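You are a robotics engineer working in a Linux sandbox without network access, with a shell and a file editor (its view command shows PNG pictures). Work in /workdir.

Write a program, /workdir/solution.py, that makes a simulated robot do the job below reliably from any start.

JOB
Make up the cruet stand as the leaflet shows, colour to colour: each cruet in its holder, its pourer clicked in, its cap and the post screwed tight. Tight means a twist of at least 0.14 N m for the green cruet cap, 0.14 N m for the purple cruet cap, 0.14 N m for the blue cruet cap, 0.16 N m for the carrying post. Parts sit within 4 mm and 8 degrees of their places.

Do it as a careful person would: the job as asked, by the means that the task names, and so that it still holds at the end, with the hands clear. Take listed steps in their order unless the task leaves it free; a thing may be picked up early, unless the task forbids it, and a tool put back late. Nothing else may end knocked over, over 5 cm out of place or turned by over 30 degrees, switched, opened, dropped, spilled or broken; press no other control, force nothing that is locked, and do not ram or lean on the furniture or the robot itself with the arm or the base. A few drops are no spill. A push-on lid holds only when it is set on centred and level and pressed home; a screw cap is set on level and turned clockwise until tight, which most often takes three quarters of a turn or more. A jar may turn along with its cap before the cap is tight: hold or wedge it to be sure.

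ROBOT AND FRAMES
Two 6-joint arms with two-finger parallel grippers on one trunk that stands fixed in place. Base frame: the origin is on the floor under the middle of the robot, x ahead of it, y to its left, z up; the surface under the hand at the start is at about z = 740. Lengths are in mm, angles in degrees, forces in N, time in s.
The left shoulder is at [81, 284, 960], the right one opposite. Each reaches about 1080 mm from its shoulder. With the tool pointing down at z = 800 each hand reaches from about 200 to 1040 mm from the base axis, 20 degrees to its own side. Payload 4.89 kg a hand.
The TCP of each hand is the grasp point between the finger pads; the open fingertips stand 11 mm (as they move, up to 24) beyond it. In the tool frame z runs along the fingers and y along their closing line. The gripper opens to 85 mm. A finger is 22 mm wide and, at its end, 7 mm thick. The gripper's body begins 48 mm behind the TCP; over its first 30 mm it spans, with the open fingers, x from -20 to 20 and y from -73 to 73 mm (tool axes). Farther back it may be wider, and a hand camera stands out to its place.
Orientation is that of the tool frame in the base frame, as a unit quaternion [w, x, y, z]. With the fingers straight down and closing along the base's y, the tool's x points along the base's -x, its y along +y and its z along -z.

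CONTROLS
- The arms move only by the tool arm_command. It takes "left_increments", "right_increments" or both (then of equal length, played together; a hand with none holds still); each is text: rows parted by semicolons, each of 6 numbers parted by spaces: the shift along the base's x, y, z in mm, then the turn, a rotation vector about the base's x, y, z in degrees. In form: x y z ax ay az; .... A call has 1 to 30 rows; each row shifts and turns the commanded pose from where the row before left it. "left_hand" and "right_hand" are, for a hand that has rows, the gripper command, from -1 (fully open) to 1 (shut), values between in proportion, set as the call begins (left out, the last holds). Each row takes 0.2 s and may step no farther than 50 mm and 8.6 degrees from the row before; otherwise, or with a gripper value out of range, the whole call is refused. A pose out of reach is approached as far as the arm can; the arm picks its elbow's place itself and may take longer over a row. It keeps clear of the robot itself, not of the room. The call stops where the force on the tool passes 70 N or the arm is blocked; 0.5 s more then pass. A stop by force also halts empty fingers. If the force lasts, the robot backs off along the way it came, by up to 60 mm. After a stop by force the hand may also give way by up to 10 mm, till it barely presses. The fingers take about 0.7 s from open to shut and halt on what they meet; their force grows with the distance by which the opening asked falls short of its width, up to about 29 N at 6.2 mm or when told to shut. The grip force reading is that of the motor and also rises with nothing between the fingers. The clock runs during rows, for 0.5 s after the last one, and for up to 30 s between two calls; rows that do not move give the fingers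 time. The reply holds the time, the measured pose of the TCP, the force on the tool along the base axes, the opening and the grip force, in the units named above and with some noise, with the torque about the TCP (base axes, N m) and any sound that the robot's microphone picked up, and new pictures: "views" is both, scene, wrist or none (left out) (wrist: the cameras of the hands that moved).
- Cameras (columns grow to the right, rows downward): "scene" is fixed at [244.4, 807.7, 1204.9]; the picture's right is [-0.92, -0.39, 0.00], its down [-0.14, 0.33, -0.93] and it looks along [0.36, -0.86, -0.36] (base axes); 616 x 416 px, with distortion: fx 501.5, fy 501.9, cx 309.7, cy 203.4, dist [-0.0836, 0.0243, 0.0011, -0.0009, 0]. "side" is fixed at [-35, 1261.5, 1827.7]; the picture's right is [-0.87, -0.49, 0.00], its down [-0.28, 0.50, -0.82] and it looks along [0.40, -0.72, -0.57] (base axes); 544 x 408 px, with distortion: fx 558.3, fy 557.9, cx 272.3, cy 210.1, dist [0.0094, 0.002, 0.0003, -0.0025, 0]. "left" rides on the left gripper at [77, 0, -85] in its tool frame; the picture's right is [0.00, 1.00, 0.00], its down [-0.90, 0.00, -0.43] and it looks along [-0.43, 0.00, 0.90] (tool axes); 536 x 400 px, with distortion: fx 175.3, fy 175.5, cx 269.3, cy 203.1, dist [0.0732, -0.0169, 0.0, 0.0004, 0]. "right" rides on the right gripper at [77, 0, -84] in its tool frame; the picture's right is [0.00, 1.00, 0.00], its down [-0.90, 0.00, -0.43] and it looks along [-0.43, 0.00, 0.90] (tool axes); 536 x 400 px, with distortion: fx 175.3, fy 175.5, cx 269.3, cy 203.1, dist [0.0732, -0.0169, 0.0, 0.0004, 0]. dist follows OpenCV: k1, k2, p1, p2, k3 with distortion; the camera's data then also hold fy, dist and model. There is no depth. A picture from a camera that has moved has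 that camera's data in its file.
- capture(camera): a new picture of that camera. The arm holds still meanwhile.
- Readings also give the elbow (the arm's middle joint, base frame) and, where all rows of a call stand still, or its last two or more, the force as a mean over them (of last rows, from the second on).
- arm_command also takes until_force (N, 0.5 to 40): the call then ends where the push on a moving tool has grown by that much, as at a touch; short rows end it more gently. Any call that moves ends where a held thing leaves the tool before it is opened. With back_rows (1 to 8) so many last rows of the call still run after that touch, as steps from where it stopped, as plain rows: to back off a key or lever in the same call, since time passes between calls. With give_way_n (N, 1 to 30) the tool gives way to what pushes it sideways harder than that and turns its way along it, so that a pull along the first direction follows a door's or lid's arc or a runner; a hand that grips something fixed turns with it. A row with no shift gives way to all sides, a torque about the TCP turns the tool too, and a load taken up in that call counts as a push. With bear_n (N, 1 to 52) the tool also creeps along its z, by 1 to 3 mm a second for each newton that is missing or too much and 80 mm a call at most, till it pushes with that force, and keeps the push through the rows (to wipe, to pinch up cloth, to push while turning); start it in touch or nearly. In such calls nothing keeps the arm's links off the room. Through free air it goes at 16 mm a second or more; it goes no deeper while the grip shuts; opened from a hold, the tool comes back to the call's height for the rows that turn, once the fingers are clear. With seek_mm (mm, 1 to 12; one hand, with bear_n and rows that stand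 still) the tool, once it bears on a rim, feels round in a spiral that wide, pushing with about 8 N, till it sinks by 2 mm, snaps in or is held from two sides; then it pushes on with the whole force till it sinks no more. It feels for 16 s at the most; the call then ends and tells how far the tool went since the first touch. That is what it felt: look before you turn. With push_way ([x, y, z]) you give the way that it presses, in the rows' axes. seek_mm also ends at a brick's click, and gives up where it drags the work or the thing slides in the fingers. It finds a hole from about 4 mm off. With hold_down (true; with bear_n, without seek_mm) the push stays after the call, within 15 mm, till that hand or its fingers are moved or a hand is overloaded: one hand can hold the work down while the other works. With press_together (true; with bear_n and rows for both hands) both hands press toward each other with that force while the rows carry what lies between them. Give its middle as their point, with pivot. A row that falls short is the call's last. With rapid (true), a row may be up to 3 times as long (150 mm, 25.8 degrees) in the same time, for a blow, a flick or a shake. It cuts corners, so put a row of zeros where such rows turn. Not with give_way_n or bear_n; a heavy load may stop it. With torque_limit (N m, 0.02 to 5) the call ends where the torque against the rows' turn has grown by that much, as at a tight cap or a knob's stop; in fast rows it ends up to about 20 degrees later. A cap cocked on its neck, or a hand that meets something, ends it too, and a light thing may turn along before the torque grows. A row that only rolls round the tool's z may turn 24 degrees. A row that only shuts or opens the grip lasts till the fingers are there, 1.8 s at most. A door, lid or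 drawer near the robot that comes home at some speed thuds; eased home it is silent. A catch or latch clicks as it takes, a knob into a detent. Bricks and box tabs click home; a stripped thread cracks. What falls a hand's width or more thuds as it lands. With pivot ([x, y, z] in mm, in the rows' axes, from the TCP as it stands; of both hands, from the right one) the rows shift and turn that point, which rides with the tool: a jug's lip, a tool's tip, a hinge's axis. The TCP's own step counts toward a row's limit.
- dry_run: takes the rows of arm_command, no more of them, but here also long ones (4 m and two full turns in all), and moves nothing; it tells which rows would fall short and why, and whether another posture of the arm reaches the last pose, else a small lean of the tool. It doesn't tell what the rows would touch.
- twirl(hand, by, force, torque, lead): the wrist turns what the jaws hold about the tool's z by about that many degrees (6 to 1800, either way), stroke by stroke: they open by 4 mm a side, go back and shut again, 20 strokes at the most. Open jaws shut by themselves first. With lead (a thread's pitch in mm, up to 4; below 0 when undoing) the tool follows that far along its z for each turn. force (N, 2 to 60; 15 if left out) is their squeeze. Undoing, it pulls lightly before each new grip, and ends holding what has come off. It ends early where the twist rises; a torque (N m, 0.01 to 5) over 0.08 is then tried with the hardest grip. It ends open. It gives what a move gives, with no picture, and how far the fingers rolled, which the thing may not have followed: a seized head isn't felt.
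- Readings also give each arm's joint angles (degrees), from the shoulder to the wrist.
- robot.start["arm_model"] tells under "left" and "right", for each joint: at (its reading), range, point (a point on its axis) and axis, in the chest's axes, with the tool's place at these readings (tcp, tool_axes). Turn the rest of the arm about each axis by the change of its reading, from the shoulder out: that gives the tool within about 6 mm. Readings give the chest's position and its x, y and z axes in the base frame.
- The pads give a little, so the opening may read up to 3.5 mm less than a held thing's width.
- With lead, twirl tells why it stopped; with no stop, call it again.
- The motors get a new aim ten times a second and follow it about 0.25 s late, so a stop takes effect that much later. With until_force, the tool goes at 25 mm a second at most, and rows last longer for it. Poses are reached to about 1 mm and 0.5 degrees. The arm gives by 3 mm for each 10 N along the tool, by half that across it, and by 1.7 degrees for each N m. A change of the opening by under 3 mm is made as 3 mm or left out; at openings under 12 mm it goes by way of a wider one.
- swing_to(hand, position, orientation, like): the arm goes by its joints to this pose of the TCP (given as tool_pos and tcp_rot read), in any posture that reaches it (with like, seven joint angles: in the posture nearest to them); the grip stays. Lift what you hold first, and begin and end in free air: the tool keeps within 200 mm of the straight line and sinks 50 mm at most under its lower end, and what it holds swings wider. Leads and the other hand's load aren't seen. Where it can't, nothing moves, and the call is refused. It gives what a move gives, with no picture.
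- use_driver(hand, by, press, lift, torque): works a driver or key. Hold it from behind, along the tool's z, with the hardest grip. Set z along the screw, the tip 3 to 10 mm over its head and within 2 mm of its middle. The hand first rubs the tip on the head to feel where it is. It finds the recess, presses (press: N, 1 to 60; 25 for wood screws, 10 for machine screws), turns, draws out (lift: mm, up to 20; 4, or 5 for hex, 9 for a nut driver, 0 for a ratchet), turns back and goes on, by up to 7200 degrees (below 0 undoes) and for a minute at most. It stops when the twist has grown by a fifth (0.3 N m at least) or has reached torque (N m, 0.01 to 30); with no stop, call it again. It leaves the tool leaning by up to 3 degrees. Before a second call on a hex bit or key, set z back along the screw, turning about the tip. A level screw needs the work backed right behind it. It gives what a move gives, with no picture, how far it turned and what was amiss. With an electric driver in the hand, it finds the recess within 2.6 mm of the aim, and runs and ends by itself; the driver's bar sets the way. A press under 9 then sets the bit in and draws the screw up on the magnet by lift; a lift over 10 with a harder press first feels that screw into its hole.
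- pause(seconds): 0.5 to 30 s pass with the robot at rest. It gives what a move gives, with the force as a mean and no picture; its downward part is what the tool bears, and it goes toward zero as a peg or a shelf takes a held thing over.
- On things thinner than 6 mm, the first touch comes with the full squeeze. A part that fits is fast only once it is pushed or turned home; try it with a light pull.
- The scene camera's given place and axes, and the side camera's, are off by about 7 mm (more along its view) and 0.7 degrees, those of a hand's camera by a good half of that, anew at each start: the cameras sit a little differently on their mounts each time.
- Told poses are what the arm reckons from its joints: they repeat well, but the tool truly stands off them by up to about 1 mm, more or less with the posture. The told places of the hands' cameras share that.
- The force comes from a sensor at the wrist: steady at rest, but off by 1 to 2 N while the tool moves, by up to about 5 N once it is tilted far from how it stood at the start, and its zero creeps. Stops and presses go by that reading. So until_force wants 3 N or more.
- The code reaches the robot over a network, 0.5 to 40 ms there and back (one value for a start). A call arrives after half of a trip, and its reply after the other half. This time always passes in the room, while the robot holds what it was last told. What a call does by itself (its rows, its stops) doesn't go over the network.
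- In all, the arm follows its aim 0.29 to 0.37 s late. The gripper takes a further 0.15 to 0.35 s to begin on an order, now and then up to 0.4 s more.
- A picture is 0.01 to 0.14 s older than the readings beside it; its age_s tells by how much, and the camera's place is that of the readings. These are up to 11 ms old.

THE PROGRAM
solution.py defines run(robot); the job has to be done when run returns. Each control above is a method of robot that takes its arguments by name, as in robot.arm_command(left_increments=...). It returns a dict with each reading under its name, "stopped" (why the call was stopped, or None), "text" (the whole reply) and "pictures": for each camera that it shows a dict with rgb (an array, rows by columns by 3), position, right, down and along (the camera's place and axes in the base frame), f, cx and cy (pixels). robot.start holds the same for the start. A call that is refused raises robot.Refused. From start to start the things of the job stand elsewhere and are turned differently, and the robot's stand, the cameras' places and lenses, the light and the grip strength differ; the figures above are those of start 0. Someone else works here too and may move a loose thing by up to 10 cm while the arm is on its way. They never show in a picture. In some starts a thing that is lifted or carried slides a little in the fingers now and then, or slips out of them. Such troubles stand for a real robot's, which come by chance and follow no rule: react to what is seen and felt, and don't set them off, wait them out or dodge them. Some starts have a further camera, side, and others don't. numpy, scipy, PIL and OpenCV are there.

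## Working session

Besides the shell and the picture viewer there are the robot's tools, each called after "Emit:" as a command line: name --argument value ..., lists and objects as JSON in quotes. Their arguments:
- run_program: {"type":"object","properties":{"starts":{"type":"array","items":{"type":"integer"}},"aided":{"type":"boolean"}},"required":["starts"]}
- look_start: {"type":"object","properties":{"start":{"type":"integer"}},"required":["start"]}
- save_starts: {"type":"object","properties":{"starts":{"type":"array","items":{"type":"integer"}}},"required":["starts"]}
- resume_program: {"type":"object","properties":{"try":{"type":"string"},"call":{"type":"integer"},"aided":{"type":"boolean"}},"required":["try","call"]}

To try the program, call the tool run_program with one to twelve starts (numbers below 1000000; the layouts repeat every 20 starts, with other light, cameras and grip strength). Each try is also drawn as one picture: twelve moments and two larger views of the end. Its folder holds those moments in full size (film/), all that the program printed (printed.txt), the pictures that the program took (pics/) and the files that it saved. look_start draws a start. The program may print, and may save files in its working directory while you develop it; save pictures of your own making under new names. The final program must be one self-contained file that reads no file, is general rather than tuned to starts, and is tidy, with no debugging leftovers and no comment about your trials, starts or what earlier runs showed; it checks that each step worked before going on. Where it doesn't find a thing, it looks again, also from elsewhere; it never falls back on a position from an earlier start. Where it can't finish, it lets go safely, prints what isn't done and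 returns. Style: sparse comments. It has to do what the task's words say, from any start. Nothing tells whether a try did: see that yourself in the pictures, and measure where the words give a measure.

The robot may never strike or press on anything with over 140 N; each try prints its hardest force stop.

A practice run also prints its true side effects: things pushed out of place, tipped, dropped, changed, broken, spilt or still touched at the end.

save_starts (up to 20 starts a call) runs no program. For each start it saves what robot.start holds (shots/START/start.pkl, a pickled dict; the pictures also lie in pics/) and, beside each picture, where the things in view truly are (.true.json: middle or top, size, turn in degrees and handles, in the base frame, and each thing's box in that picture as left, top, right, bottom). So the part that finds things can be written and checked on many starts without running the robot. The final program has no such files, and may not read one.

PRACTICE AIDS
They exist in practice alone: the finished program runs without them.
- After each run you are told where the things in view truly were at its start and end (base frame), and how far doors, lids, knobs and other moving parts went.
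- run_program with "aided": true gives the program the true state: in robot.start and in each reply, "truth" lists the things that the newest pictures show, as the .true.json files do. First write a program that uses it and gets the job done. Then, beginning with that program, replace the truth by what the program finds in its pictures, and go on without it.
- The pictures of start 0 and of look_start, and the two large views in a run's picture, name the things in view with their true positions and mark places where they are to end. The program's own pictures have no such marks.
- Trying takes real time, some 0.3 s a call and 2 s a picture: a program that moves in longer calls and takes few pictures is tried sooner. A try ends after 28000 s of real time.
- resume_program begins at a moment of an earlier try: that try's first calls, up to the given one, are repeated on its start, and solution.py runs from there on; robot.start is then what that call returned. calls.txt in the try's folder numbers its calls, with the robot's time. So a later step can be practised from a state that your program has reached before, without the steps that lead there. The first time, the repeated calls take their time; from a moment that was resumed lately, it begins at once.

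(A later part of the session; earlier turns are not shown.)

```bash
cd /workdir && ls && cat mk.sh && wc -l p1.py p2.py && cat p2.py
```

```text
bias.py
clk.py
col.py
dbg.py
ds.py
e1.py
e2.py
e3.py
e4.py
e5.py
e6.py
e7.py
final_022.py
final_026.py
fixL.npy
fixR.npy
fixes.pkl
inj.py
lib0.py
lib1.py
m1.py
m2.py
m3.py
mk.sh
mont.py
off.py
off2.py
p1.py
p1_015.py
p1_020.py
p1_021.py
p1_022.py
p2.py
p2_012.py
p2_015.py
p2_020.py
p2_021.py
p2_022.py
p2_026.py
pics
reach.py
runs
shots
show_truth.py
slide.py
solution.py
st1.py
start0
sv.py
t1.py
t10.py
t11.py
t12.py
t13.py
t14.py
t15.py
t2.py
t20.py
t21.py
t22.py
t23.py
t24.py
t25.py
t26.py
t27.py
t28.py
t29.py
t3.py
t30.py
t31.py
t32.py
t33.py
t34.py
t35.py
t36.py
t4.py
t4f.py
t5.py
t6.py
t7.py
t8.py
t9.py
trk.py
v
vis0.py
vis1.py
x.py
#!/bin/sh
# mk.sh [dbg|save]: assemble solution.py
cat p1.py p2.py > solution.py
[ "$1" = save ] && echo "SAVE = True" >> solution.py
[ -n "$1" ] && cat dbg.py >> solution.py
[ -n "$2" ] && cat "$2" >> solution.py
python -m pyflakes solution.py 2>/dev/null | head; python -c "import ast;ast.parse(open('solution.py').read())"; wc -l solution.py
  524 p1.py
  745 p2.py
 1269 total


# ---------------------------------------------------------------- the arms

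def attitude(yaw, tilt=0):
    """Fingers down, then leant forward by tilt and turned by yaw."""
    return turn(yaw) @ spin([0, -tilt, 0]) @ np.diag([-1.0, 1.0, -1.0])


class Arm:
    def __init__(self, robot, side):
        self.robot, self.side, self.inward = robot, side, 1 if side == "right" else -1
        self.model = model = {key: np.array(value) for key, value in robot.start["arm_model"][side].items()}
        points, axes = model["point"], model["axis"]
        self.shoulder = points[0] + robot.start["chest position"]
        self.span = sum(length(np.cross(points[3] - points[i], axes[1])) for i in (1, 4)) - 3
        self.side_offset = (points[5] - points[0]) @ axes[1]
        self.wrist_offset = abs((model["tcp"] - points[5]) @ axes[5])
        self.tool_length = length(np.cross(model["tcp"] - points[5], axes[5]))
        self.camera, self.sounds = None, ""
        self.load, self.load_width, self.load_pos, self.load_rot = None, 0.0, np.zeros(3), np.eye(3)
        self.load_bias = np.zeros(3)  # how far off the camera sees the load right after it is taken
        self.read(robot.start)
        self.first_yaw = bearing(self.rot[:, 1]) - 90
        self.accept()

    def read(self, reply):
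        self.pos, quaternion, self.force, self.moment, self.opening, self.joints = (
            np.array(reply[f"{self.side}_{name}"], float)
            for name in ("tool_pos", "tcp_rot", "force", "moment", "gripper_width", "joint angles"))
        self.rot = Rotation.from_quat(np.roll(quaternion, -1)).as_matrix()
        self.sounds += " ".join(line for line in reply["text"].splitlines() if line.startswith("heard"))
        if self.load:
            self.load.pos, self.load.rot = self.pos + self.rot @ self.load_pos, self.rot @ self.load_rot
        return reply

    def accept(self):
        """Take the measured pose as the commanded one."""
        wound = self.first_yaw + (self.joints - self.model["at"]) @ self.model["axis"][:, 2]
        self.yaw = wound + wrap(bearing(self.rot[:, 1]) - 90 - wound)
        ahead, _, up = self.rot[:, 2] @ turn(self.yaw)
        self.aim, self.aim_rot, self.tilt = self.pos, self.rot, bearing([-up, ahead])

    def ceiling(self, pos, rot):
        """The greatest height that the TCP reaches above pos."""
        out = length((pos - self.tool_length * rot[:, 2] - self.shoulder)[:2])
        out = np.sqrt(max(out ** 2 - self.side_offset ** 2, 0)) - self.wrist_offset
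        spare = self.span ** 2 - out ** 2
        return self.shoulder[2] + self.tool_length * rot[2, 2] + np.sign(spare) * np.sqrt(abs(spare))

    def play(self, rows, opening=None, **options):
        """Runs the rows; False if a force stopped them."""
        if opening is not None:
            options[self.side + "_hand"] = float(np.clip(1 - opening / 42.5, -1, 1))
        for first in range(0, len(rows), 30):
            options[self.side + "_increments"] = ";".join(
                " ".join(f"{value:.3f}" for value in row) for row in rows[first:first + 30])
            stopped = self.read(self.robot.arm_command(**options))["stopped"]
            if stopped:
                self.accept()
            if self.load and self.opening < self.load_width - 4:
                self.slipped()
            if stopped:
                return False
        return True

    def slipped(self):
        """The fingers have closed further: the load is gone, or hangs by a narrower piece."""
        part, self.load = self.load, None
        self.wait()
        if self.opening < 3:
            part.fall()
            raise Trouble(f"the {part.name} left the fingers")
        tips = self.pos + fingertip(self.opening) * self.rot[:, 2]
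        part.pos = part.pos - (part.top - tips[2]) * UP
        self.hold(part)
        raise Trouble(f"the {part.name} slid down in the fingers")

    def follow(self, poses, step=35, opening=None, **options):
        rows = []
        for pos, yaw, tilt in poses:
            count = int(max(length(pos - self.aim) / step, np.hypot(yaw - self.yaw, tilt - self.tilt) / 7)) + 1
            for share in np.arange(1, count + 1) / count:
                rot = attitude(self.yaw + (yaw - self.yaw) * share, self.tilt + (tilt - self.tilt) * share)
                rows.append(np.r_[(pos - self.aim) / count,
                                  Rotation.from_matrix(rot @ self.aim_rot.T).as_rotvec(degrees=True)])
                self.aim_rot = rot
            self.aim, self.yaw, self.tilt = np.array(pos, float), yaw, tilt
        return self.play(rows + [np.zeros(6)], opening, **options)

    def move(self, poses, step=35, opening=None):
        """A move through free air, checked at its end."""
        for _ in range(3):
            if not self.follow(poses, step, opening):
                raise Trouble(f"the {self.side} arm was stopped on its way")
            poses = poses[-1:]
            if length(self.pos - poses[0][0]) < 2.5:
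                return
            self.wait()
            self.accept()
        if length(self.pos - poses[0][0]) > 6:
            raise Trouble(f"the {self.side} arm did not arrive")

    def shift(self, pos, step=35, opening=None):
        self.move([(pos, self.yaw, self.tilt)], step, opening)

    def feel(self, pos, force, step=3):
        """Go toward pos until a touch; True if there was one."""
        return not self.follow([(pos, self.yaw, self.tilt)], step, until_force=force)

    def lower(self, pos):
        """Go down gently, in case something has been put in the way."""
        if length(pos - self.aim) > 1 and self.feel(pos, 8, 10):
            raise Trouble(f"the {self.side} hand met something on its way down")

    def wait(self):
        self.play([np.zeros(6)] * 3)

    def grip(self, opening):
        self.load = None
        self.play([np.zeros(6)], opening)

    def hold(self, thing):
        self.load, self.load_width = thing, float(self.opening)
        self.load_pos, self.load_rot = (thing.pos - self.pos) @ self.rot, self.rot.T @ thing.rot

    def upright_tilt(self):
        """The hand's tilt at which its load is upright."""
        return bearing(-self.load_rot[[2, 0], 2])

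    def twirl(self, **options):
        """Returns how far the fingers rolled, and whether the twist stopped them."""
        reply = self.read(self.robot.twirl(hand=self.side, **options))
        self.accept()
        return reply["fingers rolled"], "twist" in (reply["stopped"] or "")

    def look(self):
        picture = self.robot.capture(camera=self.side)["pictures"][self.side]
        self.camera = self.camera or Camera(picture["rgb"])
        hand = [box @ self.rot.T + self.pos for box in hand_boxes(self.opening)[:-1]]
        return Shot(picture, self.camera, hand, self.load)

    def boxes(self, rot, opening=None):
        """The hand and its load about the TCP, in base axes."""
        boxes = hand_boxes(self.opening if opening is None else opening)
        if self.load:
            boxes += [box @ self.load_rot.T + self.load_pos for box in self.load.shape.boxes]
        return np.array(boxes) @ rot.T


# ---------------------------------------------------------------- the job

class Part(Thing):
    """A thing to be fitted at seat, a point in the frame of its base."""

    def __init__(self, name, shape, base, seat, depth, grip, waist, yaw=0, proud=0.0, pitch=0.0):
        super().__init__(name, shape)
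        self.base, self.seat, self.yaw, self.pitch = base, np.array(seat, float), yaw, pitch
        self.depth = depth  # how far it goes in past the rim of its seat
        self.proud = proud  # how far it then stands above its seat until pressed or screwed home
        self.grip = grip  # height of the TCP on it when it stands
        self.waist = waist  # where along its axis it is taken when it lies
        self.fast = False  # it has been pressed or turned on its seat, and must not be pulled
        self.turned, self.failed_grasps = 0.0, []

    @property
    def place(self):
        return self.base.world(self.seat)

    @property
    def seated(self):
        off = self.pos - self.place
        return length(off[:2]) < 6 and (self.fast or off[2] < self.proud + self.depth / 2)

    def fall(self):
        """Look for it next on what was under it."""
        self.pos = self.place if length((self.pos - self.place)[:2]) < 8 else np.r_[self.pos[:2], TABLE + 2]


class Job:
    MARGIN = 12
    SAG = 14  # further room under a load, which may slide in the fingers
    MOST_TILT = 55
    TORQUE, TIGHT = 0.22, 0.19  # N m: the twist to screw to, and the least that counts as tight
    BOWS = (0, 0.1, -0.1, 0.2, -0.2, 0.35, -0.35, 0.5, -0.5)  # how far a way may curve aside, for its length
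    VIEWS = (((500, 260, 320, 0, 15), (560, 130, 290, 0, 10)), ((600, 330, 270, 0, 0), (640, 60, 270, 0, 0)),
             ((460, 380, 250, 30, 10), (420, 100, 250, 0, 20)), ((720, 300, 270, 60, 0), (700, 100, 270, -60, 0)))

    def __init__(self, robot):
        self.arms = [Arm(robot, "left"), Arm(robot, "right")]
        self.stand = Thing("stand", stand_shape())
        self.trays = [Thing("orange tray", tray_shape("orange", 14)), Thing("cream tray", tray_shape("cream", 24))]
        self.stand_seen_by, self.views = None, cycle(self.VIEWS)
        self.cruets, self.pourers, self.caps, self.mounted = [], [], [], []
        for colour, yaw in HOLDER_BEARINGS.items():
            holder = turn(yaw) @ [HOLDER_RADIUS, 0, STAND_DECK]
            cruet = Part(f"{colour} cruet", cruet_shape(colour), self.stand, holder,
                         depth=19, grip=78, waist=55, yaw=yaw)
            pourer = Part(f"{colour} pourer", pourer_shape(colour), cruet, 104 * UP,
                          depth=9, grip=34, waist=13.2, proud=1)
            cap = Part(f"{colour} cap", cap_shape(colour), pourer, -5.7 * UP,
                       depth=17, grip=40, waist=22, proud=5.4, pitch=3)
            self.cruets.append(cruet)
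            self.pourers.append(pourer)
            self.caps.append(cap)
        self.post = Part("post", post_shape(), self.stand, STAND_DECK * UP,
                         depth=15, grip=182, waist=168, proud=5.3, pitch=1.3)
        self.parts = [*self.cruets, self.post, *self.caps, *self.pourers]

    def others(self, *but):
        """All things whose place is known, apart from those given and those in a hand."""
        but += tuple(arm.load for arm in self.arms)
        return [thing for thing in (self.stand, *self.parts, *self.trays) if thing.pos is not None and thing not in but]

    def obstacles(self, *but):
        return np.vstack([np.empty((0, 3))] + [thing.world(thing.shape.cloud) for thing in self.others(*but)])

    # ------------------------------------------------------------ getting about

    def floor(self, arm, cloud, pos, yaw, tilt, opening):
        """The least height at which the hand and its load clear all that is under them."""
        boxes = arm.boxes(attitude(0, tilt), opening)
        low, high = boxes.min(1)[:, None] - self.MARGIN, boxes.max(1)[:, None] + self.MARGIN
        points = (cloud - pos * [1, 1, 0]) @ turn(yaw)
        points = points[(np.abs(points[:, :2]) < np.abs(boxes[..., :2]).max() + self.MARGIN).all(1)]
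        under = ((points[:, :2] > low[..., :2]) & (points[:, :2] < high[..., :2])).all(2)
        return (np.where(under, points[:, 2], 0).max(1, initial=TABLE + 24) - low[:, 0, 2]).max()

    def travel(self, arm, goal, yaw=0, tilt=0, opening=None):
        """Go round or over everything to the goal, or to the lowest clear place above it."""
        cloud, start, goal = self.obstacles(), arm.aim, np.array(goal, float)
        widest, sag = max(arm.opening, opening or 0), self.SAG if arm.load else 0
        distance = length((goal - start)[:2])
        count = int(max(distance / 16, np.hypot(yaw - arm.yaw, tilt - arm.tilt) / 6.5)) + 2
        shares = np.linspace(0, 1, count)
        yaws, tilts = arm.yaw + (yaw - arm.yaw) * shares, arm.tilt + (tilt - arm.tilt) * shares
        routes = []
        for bow in self.BOWS if arm.load and distance > 100 else (0,):
            way = start + np.c_[shares, bow * np.sin(np.pi * shares)] @ [goal - start, np.cross(UP, goal - start)]
            floors = np.array([self.floor(arm, cloud, *pose, widest) for pose in zip(way, yaws, tilts)])
            ceilings = np.array([arm.ceiling(p, attitude(y, t)) for p, y, t in zip(way, yaws, tilts)])
            needed = np.array([floors[max(i - 2, 0):i + 3].max() for i in range(count)]) + sag
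            needed = np.maximum(needed, way[:, 2] if arm.load else max(start[2], goal[2]))
            needed = np.minimum(np.maximum.accumulate(needed), np.maximum.accumulate(needed[::-1])[::-1])
            way[:, 2] = np.minimum(needed, ceilings)
            short = max((floors - ceilings).max(), 0)
            routes.append((20 * short + way[:, 2].max() + abs(bow) * distance / 3, short, way, floors[-1] + sag))
        _, short, way, lowest = min(routes, key=lambda route: route[0])
        if short > self.MARGIN / 2:
            raise Trouble(f"no clear way within reach of the {arm.side} arm")
        if way[0, 2] > start[2] + 5:
            arm.shift(way[0], 25)
        poses = list(zip(way, yaws, tilts))
        arm.move(poses[1:] if arm.load else poses[2:-1:2] + poses[-1:], opening=opening)
        if way[-1, 2] > max(goal[2], lowest) + 3:
            arm.lower(np.r_[goal[:2], max(goal[2], lowest)])

    def park(self, arm):
        spot = np.array([430, -380 * arm.inward, TABLE + 310])
        if length(arm.pos - spot) > 20:
            self.travel(arm, spot)

    def arm_for(self, part):
        """The arm that best reaches both the part and its seat; the other one is sent aside."""
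        def ease(arm):
            reach = min(arm.ceiling(part.middle, attitude(0)), arm.ceiling(part.place, attitude(0)) + 100, TABLE + 340)
            return reach - arm.inward * part.middle[1] / 20
< truncated lines 366-532 >
...pe.width)
                       for slide in slides if abs(yaw) < 135]
        return grasps

    def clearest(self, part, grasps):
        """The grasp, and the spare opening, that leave the closing fingers most room and haven't failed before."""
        cloud = self.obstacles(part)
        cloud = cloud[np.linalg.norm(cloud - part.middle, axis=1) < 260]

        def merit(choice):
            (pos, yaw, tilt, width, liking), spare = choice
            boxes = hand_boxes(width + spare)
            boxes[0][[0, 1, 4, 5], 1] *= -1
            room = gap((cloud - pos) @ attitude(yaw, tilt), boxes)
            failures = sum(length(pos - at) < 6 and abs(wrap(yaw - way, 180)) < 10 and abs(spare - extra) < 6
                           for at, way, extra in part.failed_grasps)
            return 2 * min(room, 4) + min(room, 9) / 3 + liking + spare / 4 - 4 * failures
        return max(((grasp, spare) for grasp in grasps for spare in (8, 13, 20)), key=merit)

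    def take(self, arm, part, shots, grasps):
        (pos, yaw, tilt, width, _), spare = self.clearest(part, grasps)
        along = attitude(yaw, tilt)[:, 2]
        above = pos + along * (part.top + 40 - pos[2]) / along[2]
        self.travel(arm, above, yaw, tilt, width + spare)
        self.expect(part, arm.look(), 7)
        part.failed_grasps.append((pos, yaw, spare))
        arm.lower(above)
        if arm.feel(pos, 4, 5):
            if length(arm.pos - pos) > 7:
                raise Trouble(f"the fingers met something at the {part.name}")
            arm.shift(arm.pos + 2.5 * UP)
        shot = arm.look()
        self.expect(part, shot, 5)
        self.refine(part, shots + [shot], (1, 1, 1, 0, 0, 0))
        arm.grip(0)
        if not part.shape.width - 3.5 < arm.opening < width + 3.5:
            arm.grip(width + spare)
            raise Trouble(f"the fingers did not close on the {part.name}")
        part.failed_grasps.clear()
        across = attitude(yaw, tilt)[:, 1]
        part.pos = part.pos - across * ((part.middle - arm.pos) @ across)
        if part.shape.period and arm.opening < part.shape.width + 3:
            part.rot = part.rot @ turn(wrap(bearing(across @ part.rot), part.shape.period))
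        arm.hold(part)
        arm.load_rot = attitude(yaw, tilt).T @ part.rot
        arm.load_bias = np.zeros(3)
        arm.load_bias = self.sight_load(arm, arm.look(), (1, 1, 2, 0, 0, 0), (3, 2))[1]

    def expect(self, part, shot, slack):
        """Make sure that a part is still where it was, as far as other things let the picture show it."""
        cover = [box for other in self.others(part) for box in other.boxes]
        covered = hidden(part.world(part.shape.cloud), shot.pose()[0], cover).mean()
        if covered < 0.5 and not self.stayed(part, [shot], slack):
            raise Trouble(f"the {part.name} is no longer where it was")

    def sight_load(self, arm, shot, give, reaches):
        """How well the load fits the picture, and its shift in the tool frame and its attitude there."""
        part, shot = arm.load, copy(shot)
        guess, shot.load = copy(part), []
        guess.pos = part.pos + arm.rot @ arm.load_bias
        quality = fit([guess], [shot], [], give, reaches, axes=arm.rot)
        return quality, (guess.at(part.waist) - part.at(part.waist)) @ arm.rot - arm.load_bias, guess.rot

    def check_load(self, arm, shot):
        """See whether the load has slid or swung in the fingers, and allow for that."""
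        part = arm.load
        slide = np.r_[np.abs(arm.rot[2]).round(1) * 5, 0, 0, 0]
        sights = [self.sight_load(arm, shot, give, reaches) for give, reaches in
                  ((slide, (3, 2)), (slide, (8, 5, 3, 2)), ((3, 0, 5, 0, 6, 0), (8, 5, 3, 2)))]
        quality, shift, rot = sights[np.argmax([sight[0] - 0.12 * rank for rank, sight in enumerate(sights)])]
        if quality > 0.4:
            sag = np.minimum(arm.rot @ shift, [np.inf, np.inf, 0])
            part.pos, part.rot = part.at(part.waist) + sag - part.waist * rot[:, 2], rot
            arm.hold(part)

    def setting(self, arm, place, yaws):
        """The hand's pose that stands its load on the place, at the best of the yaws."""
        tilt, cloud = arm.upright_tilt(), self.obstacles()
        if abs(tilt) > self.MOST_TILT:
            raise Trouble(f"the {arm.load.name} hangs askew")

        def pose(yaw):
            return place - attitude(yaw, tilt) @ arm.load_pos, yaw, tilt

        def merit(yaw):
            hand = np.array(hand_boxes(arm.opening + 14)) @ attitude(yaw, tilt).T + pose(yaw)[0]
            return min(gap(cloud, hand), 12) - abs(yaw) / 30 - abs(yaw - arm.yaw) / 60
        return pose(max((yaw for yaw in yaws if abs(yaw) <= 135), key=merit))

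    def free_spot(self, arm, *but):
        """A place on the table before the stand with room for a leaning hand on either side."""
        cloud = self.obstacles(*but)
        wish = np.array([max(self.stand.pos[0] - 210, 410), -150 * arm.inward, self.stand.pos[2]])
        spots = [wish + [x, y, 0] for x in (0, -30, -60, 30) for y in (0, 40, -40, 90, 140) if wish[0] + x > 395]
        room = block((-45, 45), (-130, 130), (-5, 200))
        return max(spots, key=lambda spot: min(gap(cloud, room + spot), 25) - length(spot - wish) / 10)

    def put_aside(self, arm, swivel=0, swing=0):
        """Turn and lean the hand by these angles, lower its load onto a free spot, let go and draw back."""
        part, yaw, tilt = arm.load, arm.yaw + swivel, arm.tilt + swing
        points = (part.shape.cloud @ arm.load_rot.T + arm.load_pos) @ attitude(yaw, tilt).T
        waist = attitude(yaw, tilt) @ (arm.load_pos + arm.load_rot[:, 2] * part.waist)
        pos = self.free_spot(arm) - [*waist[:2], points[:, 2].min()]
        self.travel(arm, pos, yaw, tilt)
        if not arm.feel(pos + 8 * UP, 6, 10) and not arm.feel(pos - 60 * UP, 3, 2.5):
            raise Trouble(f"the {part.name} met no table")
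        arm.grip(arm.opening + 16)
        part.pos = part.pos + (TABLE - part.bottom) * UP
        arm.shift(arm.pos - 45 * arm.rot[:, 2], 12)

    def stand_up(self, arm, part, shots):
        """One step toward standing a fallen part up: lay it out on a free spot, or from there swing it upward."""
        heading = -90 * arm.inward
        if part.lean > 160:
            part.pos, part.rot = part.middle + part.shape.height / 2 * UP, turn(heading) @ spin([0, 179, 0])
        askew = wrap(heading - bearing(part.rot[:, 2]))
        if abs(askew) > 30 or length((part.at(part.waist) - self.free_spot(arm, part))[:2]) > 45:
            grasps = [(pos, yaw, tilt, width, liking - 6 * (abs(wrap(yaw + askew)) > 135))
                      for pos, yaw, tilt, width, liking in self.grasps(part)]
            self.take(arm, part, shots, grasps)
            self.put_aside(arm, np.clip(wrap(arm.yaw + askew), -135, 135) - arm.yaw)
        else:
            self.take(arm, part, shots, self.grasps(part, 40))
            arm.shift(arm.aim + (part.waist + 25) * UP, 15)
            self.check_load(arm, arm.look())
            self.put_aside(arm, -heading - arm.yaw, max(arm.upright_tilt(), -self.MOST_TILT) - arm.tilt)

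    def free_hands(self):
        """Draw back from whatever the hands were at, and put down what they hold."""
        for arm in self.arms:
            for _ in range(3):
                try:
                    if arm.pos[2] < TABLE + 240:
                        arm.follow([(arm.aim - 25 * arm.rot[:, 2] + 5 * UP, arm.yaw, arm.tilt)], 8)
                    if arm.load:
                        self.put_aside(arm)
                    break
                except Trouble as trouble:
                    report(trouble)
            else:
                raise Trouble(f"the {arm.side} hand could not be freed")

    # ------------------------------------------------------------ fitting

    def aim(self, arm, part):
        """Bring the part over its seat, measure both, and return the hand's pose with the part resting on it."""
        def target():
            holder = bearing(part.base.rot[:, 0]) + part.yaw
            yaws = wrap(holder + np.arange(0, 360, 90)) if part.shape.period else [arm.yaw, *range(-90, 91, 30)]
            return self.setting(arm, part.place + part.proud * UP, yaws)

        for attempt in range(4):
            if attempt > 1 or self.stand_seen_by is not arm:
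                self.measure_stand(arm)
            pos, yaw, tilt = target()
            self.travel(arm, pos, yaw, tilt)
            shot = arm.look()
            self.check_load(arm, shot)
            better = target()
            if not self.stayed(self.stand, [shot], 3):
                self.stand_seen_by = None
            elif length(better[0] - pos) < 6 and np.hypot(better[1] - yaw, better[2] - tilt) < 4:
                return better
        raise Trouble(f"the {part.name} could not be brought over its seat")

    def insert(self, arm, part):
        """Lower the part into its seat; if it lands on the rim, feel round for the way in."""
        rim = -np.inf
        for radius, count in ((0, 1), (2.2, 6), (4.4, 8)):
            pos, yaw, tilt = self.aim(arm, part)
            for angle in np.linspace(0, 360, count, endpoint=False):
                goal = pos + turn(angle) @ [radius, 0, 0]
                arm.move([(np.r_[goal[:2], arm.aim[2]], yaw, tilt)], 5)
                drift = (arm.pos - arm.aim) * [1, 1, 0]
                if not arm.feel(goal - drift - 16 * UP, 11):
                    raise Trouble(f"the {part.name} met no seat")
                short, rim = arm.pos[2] - goal[2], max(rim, arm.pos[2])
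                if short < part.depth / 2 or arm.pos[2] < rim - 0.65 * part.depth:
                    return
                if short > part.depth + 12:
                    raise Trouble(f"the {part.name} met something above its seat")
                arm.shift(arm.pos + 8 * UP, 8)
        raise Trouble(f"the {part.name} does not go in")

    def click(self, arm, part):
        """Press a pourer home, with the fingers shut on its spout and their tips on its collar."""
        collar = np.r_[part.pos[:2], part.place[2] + part.proud + 17.5 + fingertip(14)]
        if arm.load:
            arm.grip(40)
        self.travel(arm, collar, arm.yaw, 0, 14)
        unloaded = arm.force[2]
        if not arm.feel(collar - 8 * UP, 4) or abs(arm.pos[2] - collar[2]) > 5:
            raise Trouble(f"the {part.name} is not in the neck")
        touch, part.fast = arm.pos, True
        arm.grip(0)
        for _ in range(15):
            clicked = "snap" in arm.sounds or arm.force[2] - unloaded > 50
            if clicked or not arm.follow([(arm.aim - 3 * UP, arm.yaw, 0)]):
                break
        arm.follow([(touch, arm.yaw, 0)], 10)
        arm.grip(30)
        if not clicked:
            raise Trouble(f"the {part.name} did not click")

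    def screw(self, arm, part):
        """Turn a cap or the post down until it is tight, then measure its twist."""
        home, free = part.place + (part.grip + part.proud) * UP, part.shape.width + 16
        if not arm.load:
            self.travel(arm, part.at(part.grip), opening=free)
            arm.lower(part.at(part.grip))
        elif abs(arm.tilt) > 2 or length(arm.pos - home) > 3:
            arm.grip(free)
            arm.move([(home, arm.yaw, 0)], 8)
        arm.load, part.fast, thread = None, True, 360 * part.proud / part.pitch
        for _ in range(int(thread / 360) + 4):
            rolled, stiff = arm.twirl(by=360, force=15, torque=self.TORQUE, lead=part.pitch)
            part.turned += rolled
            if stiff and part.turned < thread / 3:
                arm.twirl(by=-part.turned - 180, force=30, lead=-part.pitch)
                arm.grip(free)
                part.turned = 0
                raise Trouble(f"the {part.name} jammed on its thread")
            if stiff and (twist := self.twist(arm, free)) > self.TIGHT:
                print(f"The {part.name} stands a twist of {twist:.2f} N m.")
                return
        part.fast = stiff
        raise Trouble(f"the {part.name} did not come tight")

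    def twist(self, arm, opening):
        """The twist, in N m, that the thing between the fingers stands."""
        arm.grip(0)
        arm.wait()
        rest, twist = arm.moment[2], 0
        for _ in range(50):
            arm.follow([(arm.aim, arm.yaw - 0.3, 0)])
            twist = arm.moment[2] - rest
            if twist > self.TIGHT:
                break
        arm.grip(opening)
        return twist

    def confirm(self, arm, part):
        """See that the part sits on its seat."""
        part.pos, part.rot = part.place, part.base.rot @ turn(part.yaw)
        shots = self.peer(arm, part)
        seen = self.refine(part, shots, (2, 2, 3, 0, 0, 3 * bool(part.shape.period)))
        if not seen or length(part.pos - part.place) > 4:
            self.measure_stand(arm)
            raise Trouble(f"the {part.name} is not seen on its seat")
        part.pos[2] = part.place[2]

    def advance(self, part, unsure):
        """Take the next step with a part; True once it is mounted."""
        arm, shots = self.locate(part, unsure)
        if part.lean > 45:
            self.stand_up(arm, part, shots)
            return False
        arm.sounds = ""
        if not part.seated:
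            self.take(arm, part, shots, self.grasps(part))
            part.fast, part.turned = False, 0
            self.insert(arm, part)
        if part.pitch:
            self.screw(arm, part)
        elif part.proud:
            self.click(arm, part)
        elif arm.load:
            arm.grip(part.shape.width + 15)
        self.confirm(arm, part)
        return True

    def mount(self, part):
        unsure = False
        for _ in range(12):
            try:
                if self.advance(part, unsure):
                    self.mounted.append(part)
                    return
                unsure = False
            except Trouble as trouble:
                report(trouble)
                unsure = True
                self.free_hands()

    def assemble(self):
        self.calibrate()
        for cruet in sorted(self.cruets, key=lambda part: self.arms[0].ceiling(part.place, attitude(0))):
            self.mount(cruet)
        for part in [*sorted(self.pourers, key=lambda part: part.lean), *self.caps, self.post]:
            if part.base in (self.stand, *self.mounted):
                self.mount(part)


def report(trouble):
    print(f"Trouble: {trouble}.")


def run(robot):
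    job = Job(robot)
    try:
        job.assemble()
    except (Trouble, robot.Refused) as trouble:
        print(f"Giving up: {trouble}")
    for arm in job.arms:
        try:
            if arm.load:
                job.put_aside(arm)
            job.park(arm)
        except (Trouble, robot.Refused) as trouble:
            print(trouble)
    missing = [part.name for part in job.parts if part not in job.mounted]
    print("Not done: " + ", ".join(missing) if missing else "The cruet stand is made up.")
```

```bash
cd /workdir && sed -n 270,445p p2.py
```

```text
        return better

    # ------------------------------------------------------------ finding things

    def spot(self, thing, template, least, thorough=False):
        quality, guess = search(thing, template, self.others(thing), thorough)
        if quality > least:
            self.relocate(thing, guess)
        return quality > least

    def relocate(self, thing, to):
        """Give a thing a new pose, and with it all that is mounted on it."""
        rot = to.rot @ thing.rot.T
        for part in self.mounted:
            if part.base is thing:
                moved = copy(part)
                moved.pos, moved.rot = to.pos + rot @ (part.pos - thing.pos), rot @ part.rot
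                self.relocate(part, moved)
        thing.pos, thing.rot = to.pos, to.rot

    def refit(self, thing, shots, give, reaches=(5, 3, 2)):
        """A copy of the thing fitted anew near where it is thought to be, and the quality of that fit."""
        body = [thing, *self.mounted] if thing is self.stand else [thing]
        guesses = [copy(member) for member in body]
        return guesses[0], fit(guesses, shots, self.others(*body), give, reaches)

    def refine(self, thing, shots, give, least=0.38):
        """Correct a thing's pose; False if the pictures don't show it there."""
        guess, quality = self.refit(thing, shots, give)
        if quality > least:
            self.relocate(thing, guess)
        return quality > least

    def stayed(self, thing, shots, slack):
        """Whether the pictures show the thing where it is thought to be."""
        guess, quality = self.refit(thing, shots, (2, 2, thing.shape.loose, 0, 0, bool(thing.shape.period)), (3, 2))
        return quality > 0.35 and length(guess.pos - thing.pos) < slack

    def overview(self):
        """Pictures of the whole table from both hands, from other places each time."""
        shots, views = [], next(self.views)
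        for arm, other in (self.arms, self.arms[::-1]):
            self.park(other)
            for x, y, z, yaw, tilt in views:
                self.travel(arm, [x, -y * arm.inward, TABLE + z], yaw * arm.inward, tilt, 70)
                shots.append(arm.look())
        return shots

    def survey(self, things, shots, least=0.35):
        template = Template(shots, (620, 0), (340, 600), 4)
        for thing in things:
            self.spot(thing, template, least)

    def find(self, things, shots=()):
        """Look for those things whose place is not known, in more and more pictures; True if all are found."""
        for least in (0.35, 0.3, 0.25, 0.2):
            missing = [thing for thing in things if thing.pos is None]
            if missing:
                shots = [*shots, *self.overview()]
                self.survey(missing, shots, least)
        return all(thing.pos is not None for thing in things)

    def peer(self, arm, thing, opening=None, all_round=False):
        """Close pictures of a thing: aslant, perhaps also from either side, and at last from above it."""
        top, shots = np.r_[thing.middle[:2], thing.top], []
        views = [(0, -50 * np.sign(top[1] - self.stand.pos[1]))] + [(80, 0), (-80, 0)] * all_round
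        for yaw, aside in views:
            self.travel(arm, top + turn(yaw) @ [-15, aside, 55], yaw, 20, opening)
            shots.append(arm.look())
        self.travel(arm, top + 45 * UP, opening=opening)
        return shots + [arm.look()]

    def locate(self, part, unsure):
        """Go to a part and measure it closely; returns the arm and its pictures."""
        misses = 0
        for _ in range(7):
            if not self.find([part]):
                raise Trouble(f"the {part.name} is nowhere to be seen")
            arm, expected, axis = self.arm_for(part), part.middle, part.rot[:, 2]
            if self.stand_seen_by is not arm:
                self.measure_stand(arm)
            shots = self.peer(arm, part, min(part.shape.width + 24, 70), unsure)
            template = Template(shots, expected, (150, 150), 2.5)
            if self.spot(part, template, 0.35 if unsure and part in self.cruets else 0.45, unsure):
                if part in self.caps and mouth_up(part, shots) > 0.05 * axis @ part.rot[:, 2]:
                    part.pos, part.rot = part.at(part.shape.height), part.rot @ spin([0, 180, 0])
                if length(part.middle - expected) < 25 and (unsure or axis @ part.rot[:, 2] > 0.9):
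                    self.check_neighbours(part, template)
                    return arm, shots
            elif unsure:
                misses += 1
                part.pos = part.pos if misses % 2 else None
            unsure = True
        raise Trouble(f"the {part.name} can't be made out")

    def check_neighbours(self, part, template):
        for other in self.others(part, self.stand, *self.mounted):
            give = (2, 2, other.shape.loose, 0, 0, bool(other.shape.period))
            if gap([part.middle], other.boxes) < 130 and not self.refine(other, template.shots, give, 0.3):
                self.spot(other, template, 0.7 if other.shape.loose else 0.45)

    def measure_stand(self, arm):
        """Measure the stand anew, looking for it if it has been moved."""
        for offsets in (((-60, 50), (-40, -50)), ((-130, 60), (-130, -60)), ((-30, 110), (-30, -110))):
            shots = []
            for offset in offsets:
                self.travel(arm, self.stand.pos + [*offset, 215])
                shots.append(arm.look())
            if (self.refine(self.stand, shots, (3, 3, 0, 0, 0, 2))
                    or self.spot(self.stand, Template(shots, self.stand.pos, (150, 150), 3), 0.35)):
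                self.stand_seen_by = arm
                return
        raise Trouble("the stand can't be made out")

    def calibrate(self):
        """Find everything, and learn on the stand how each hand's camera really sits."""
        shots = self.overview()
        self.survey([self.stand, *self.cruets, self.post], shots)
        if not self.find([self.stand], shots):
            raise Trouble("the stand is nowhere to be seen")
        for arm, other in (self.arms[::-1], self.arms):
            self.park(other)
            for _ in range(3):
                views = []
                for out, height, yaw, tilt in ((0, 250, 0, 0), (20, 150, 75, 0), (20, 150, -75, 0), (-70, 140, 0, 25)):
                    self.travel(arm, self.stand.pos + turn(yaw) @ [out, 0, height], yaw, tilt, 85)
                    views.append(arm.look())
                arm.camera.error, guess = np.zeros(6), copy(self.stand)
                fit([guess], views, [], (10, 10, 3, 0, 0, 5), (8, 5, 3, 2, 2), camera=arm.camera)
                if all(fit([copy(guess)], [view], [], np.zeros(6), (2,)) > 0.4 for view in views):
                    self.relocate(self.stand, guess)
                    self.stand_seen_by = arm
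                    shots += [views[0], views[3]]
                    break
                arm.camera.error = np.zeros(6)
                self.measure_stand(arm)
            else:
                raise Trouble(f"the {arm.side} camera could not be calibrated")
        self.survey(self.parts, shots)
        self.survey(self.trays, shots, 0.25)
        self.find(self.parts, shots)

    # ------------------------------------------------------------ taking and putting down

    def grasps(self, part, slant=0):
        """Ways to take a part: TCP, yaw, tilt, the width between the pads, and how much it is liked."""
        shape, grasps, heading = part.shape, [], bearing(part.rot[:, 2])
        cloud, waist = part.world(shape.cloud), part.at(part.waist)
        if part.lean < 45:
            if part.lean > 8:
                yaws = heading + np.array([0, 180])
            else:
                yaws = bearing(part.rot[:, 0]) + np.arange(0, 360, 90) if shape.period else np.arange(-90, 91, 15)
            return [(part.at(part.grip), yaw, 0, max(np.ptp(cloud @ turn(yaw)[:, 1]), shape.width), -abs(yaw) / 40)
                    for yaw in wrap(yaws) if abs(yaw) < 135]
        bite = min(shape.width / 2 - (7 if slant else 3.5), 10)
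        slides = [0] if slant else [0, -4, 4, -7, 7] + [-15, 15, -25, 25] * bool(shape.period)
        for skew in [180] if slant else range(0, 360, 15 if shape.stubby else 180):
            yaw = wrap(heading + skew)
            sideways, across, along = attitude(yaw, slant).T
            extent = (cloud - waist) @ across
            width = max(np.ptp(extent), shape.width)
            pos = waist + (extent.min() + extent.max()) / 2 * across + (bite - fingertip(width)) * along
            liking = -abs(yaw) / 60 - 2 * bool(skew % 180) - 3 * bool(skew % 90)
            grasps += [(pos + slide * sideways, yaw, slant, width, liking - abs(slide) * 6 / shape.width)
                       for slide in slides if abs(yaw) < 135]
        return grasps

    def clearest(self, part, grasps):
        """The grasp, and the spare opening, that leave the closing fingers most room and haven't failed before."""
        cloud = self.obstacles(part)
        cloud = cloud[np.linalg.norm(cloud - part.middle, axis=1) < 260]

        def merit(choice):
            (pos, yaw, tilt, width, liking), spare = choice
            boxes = hand_boxes(width + spare)
```

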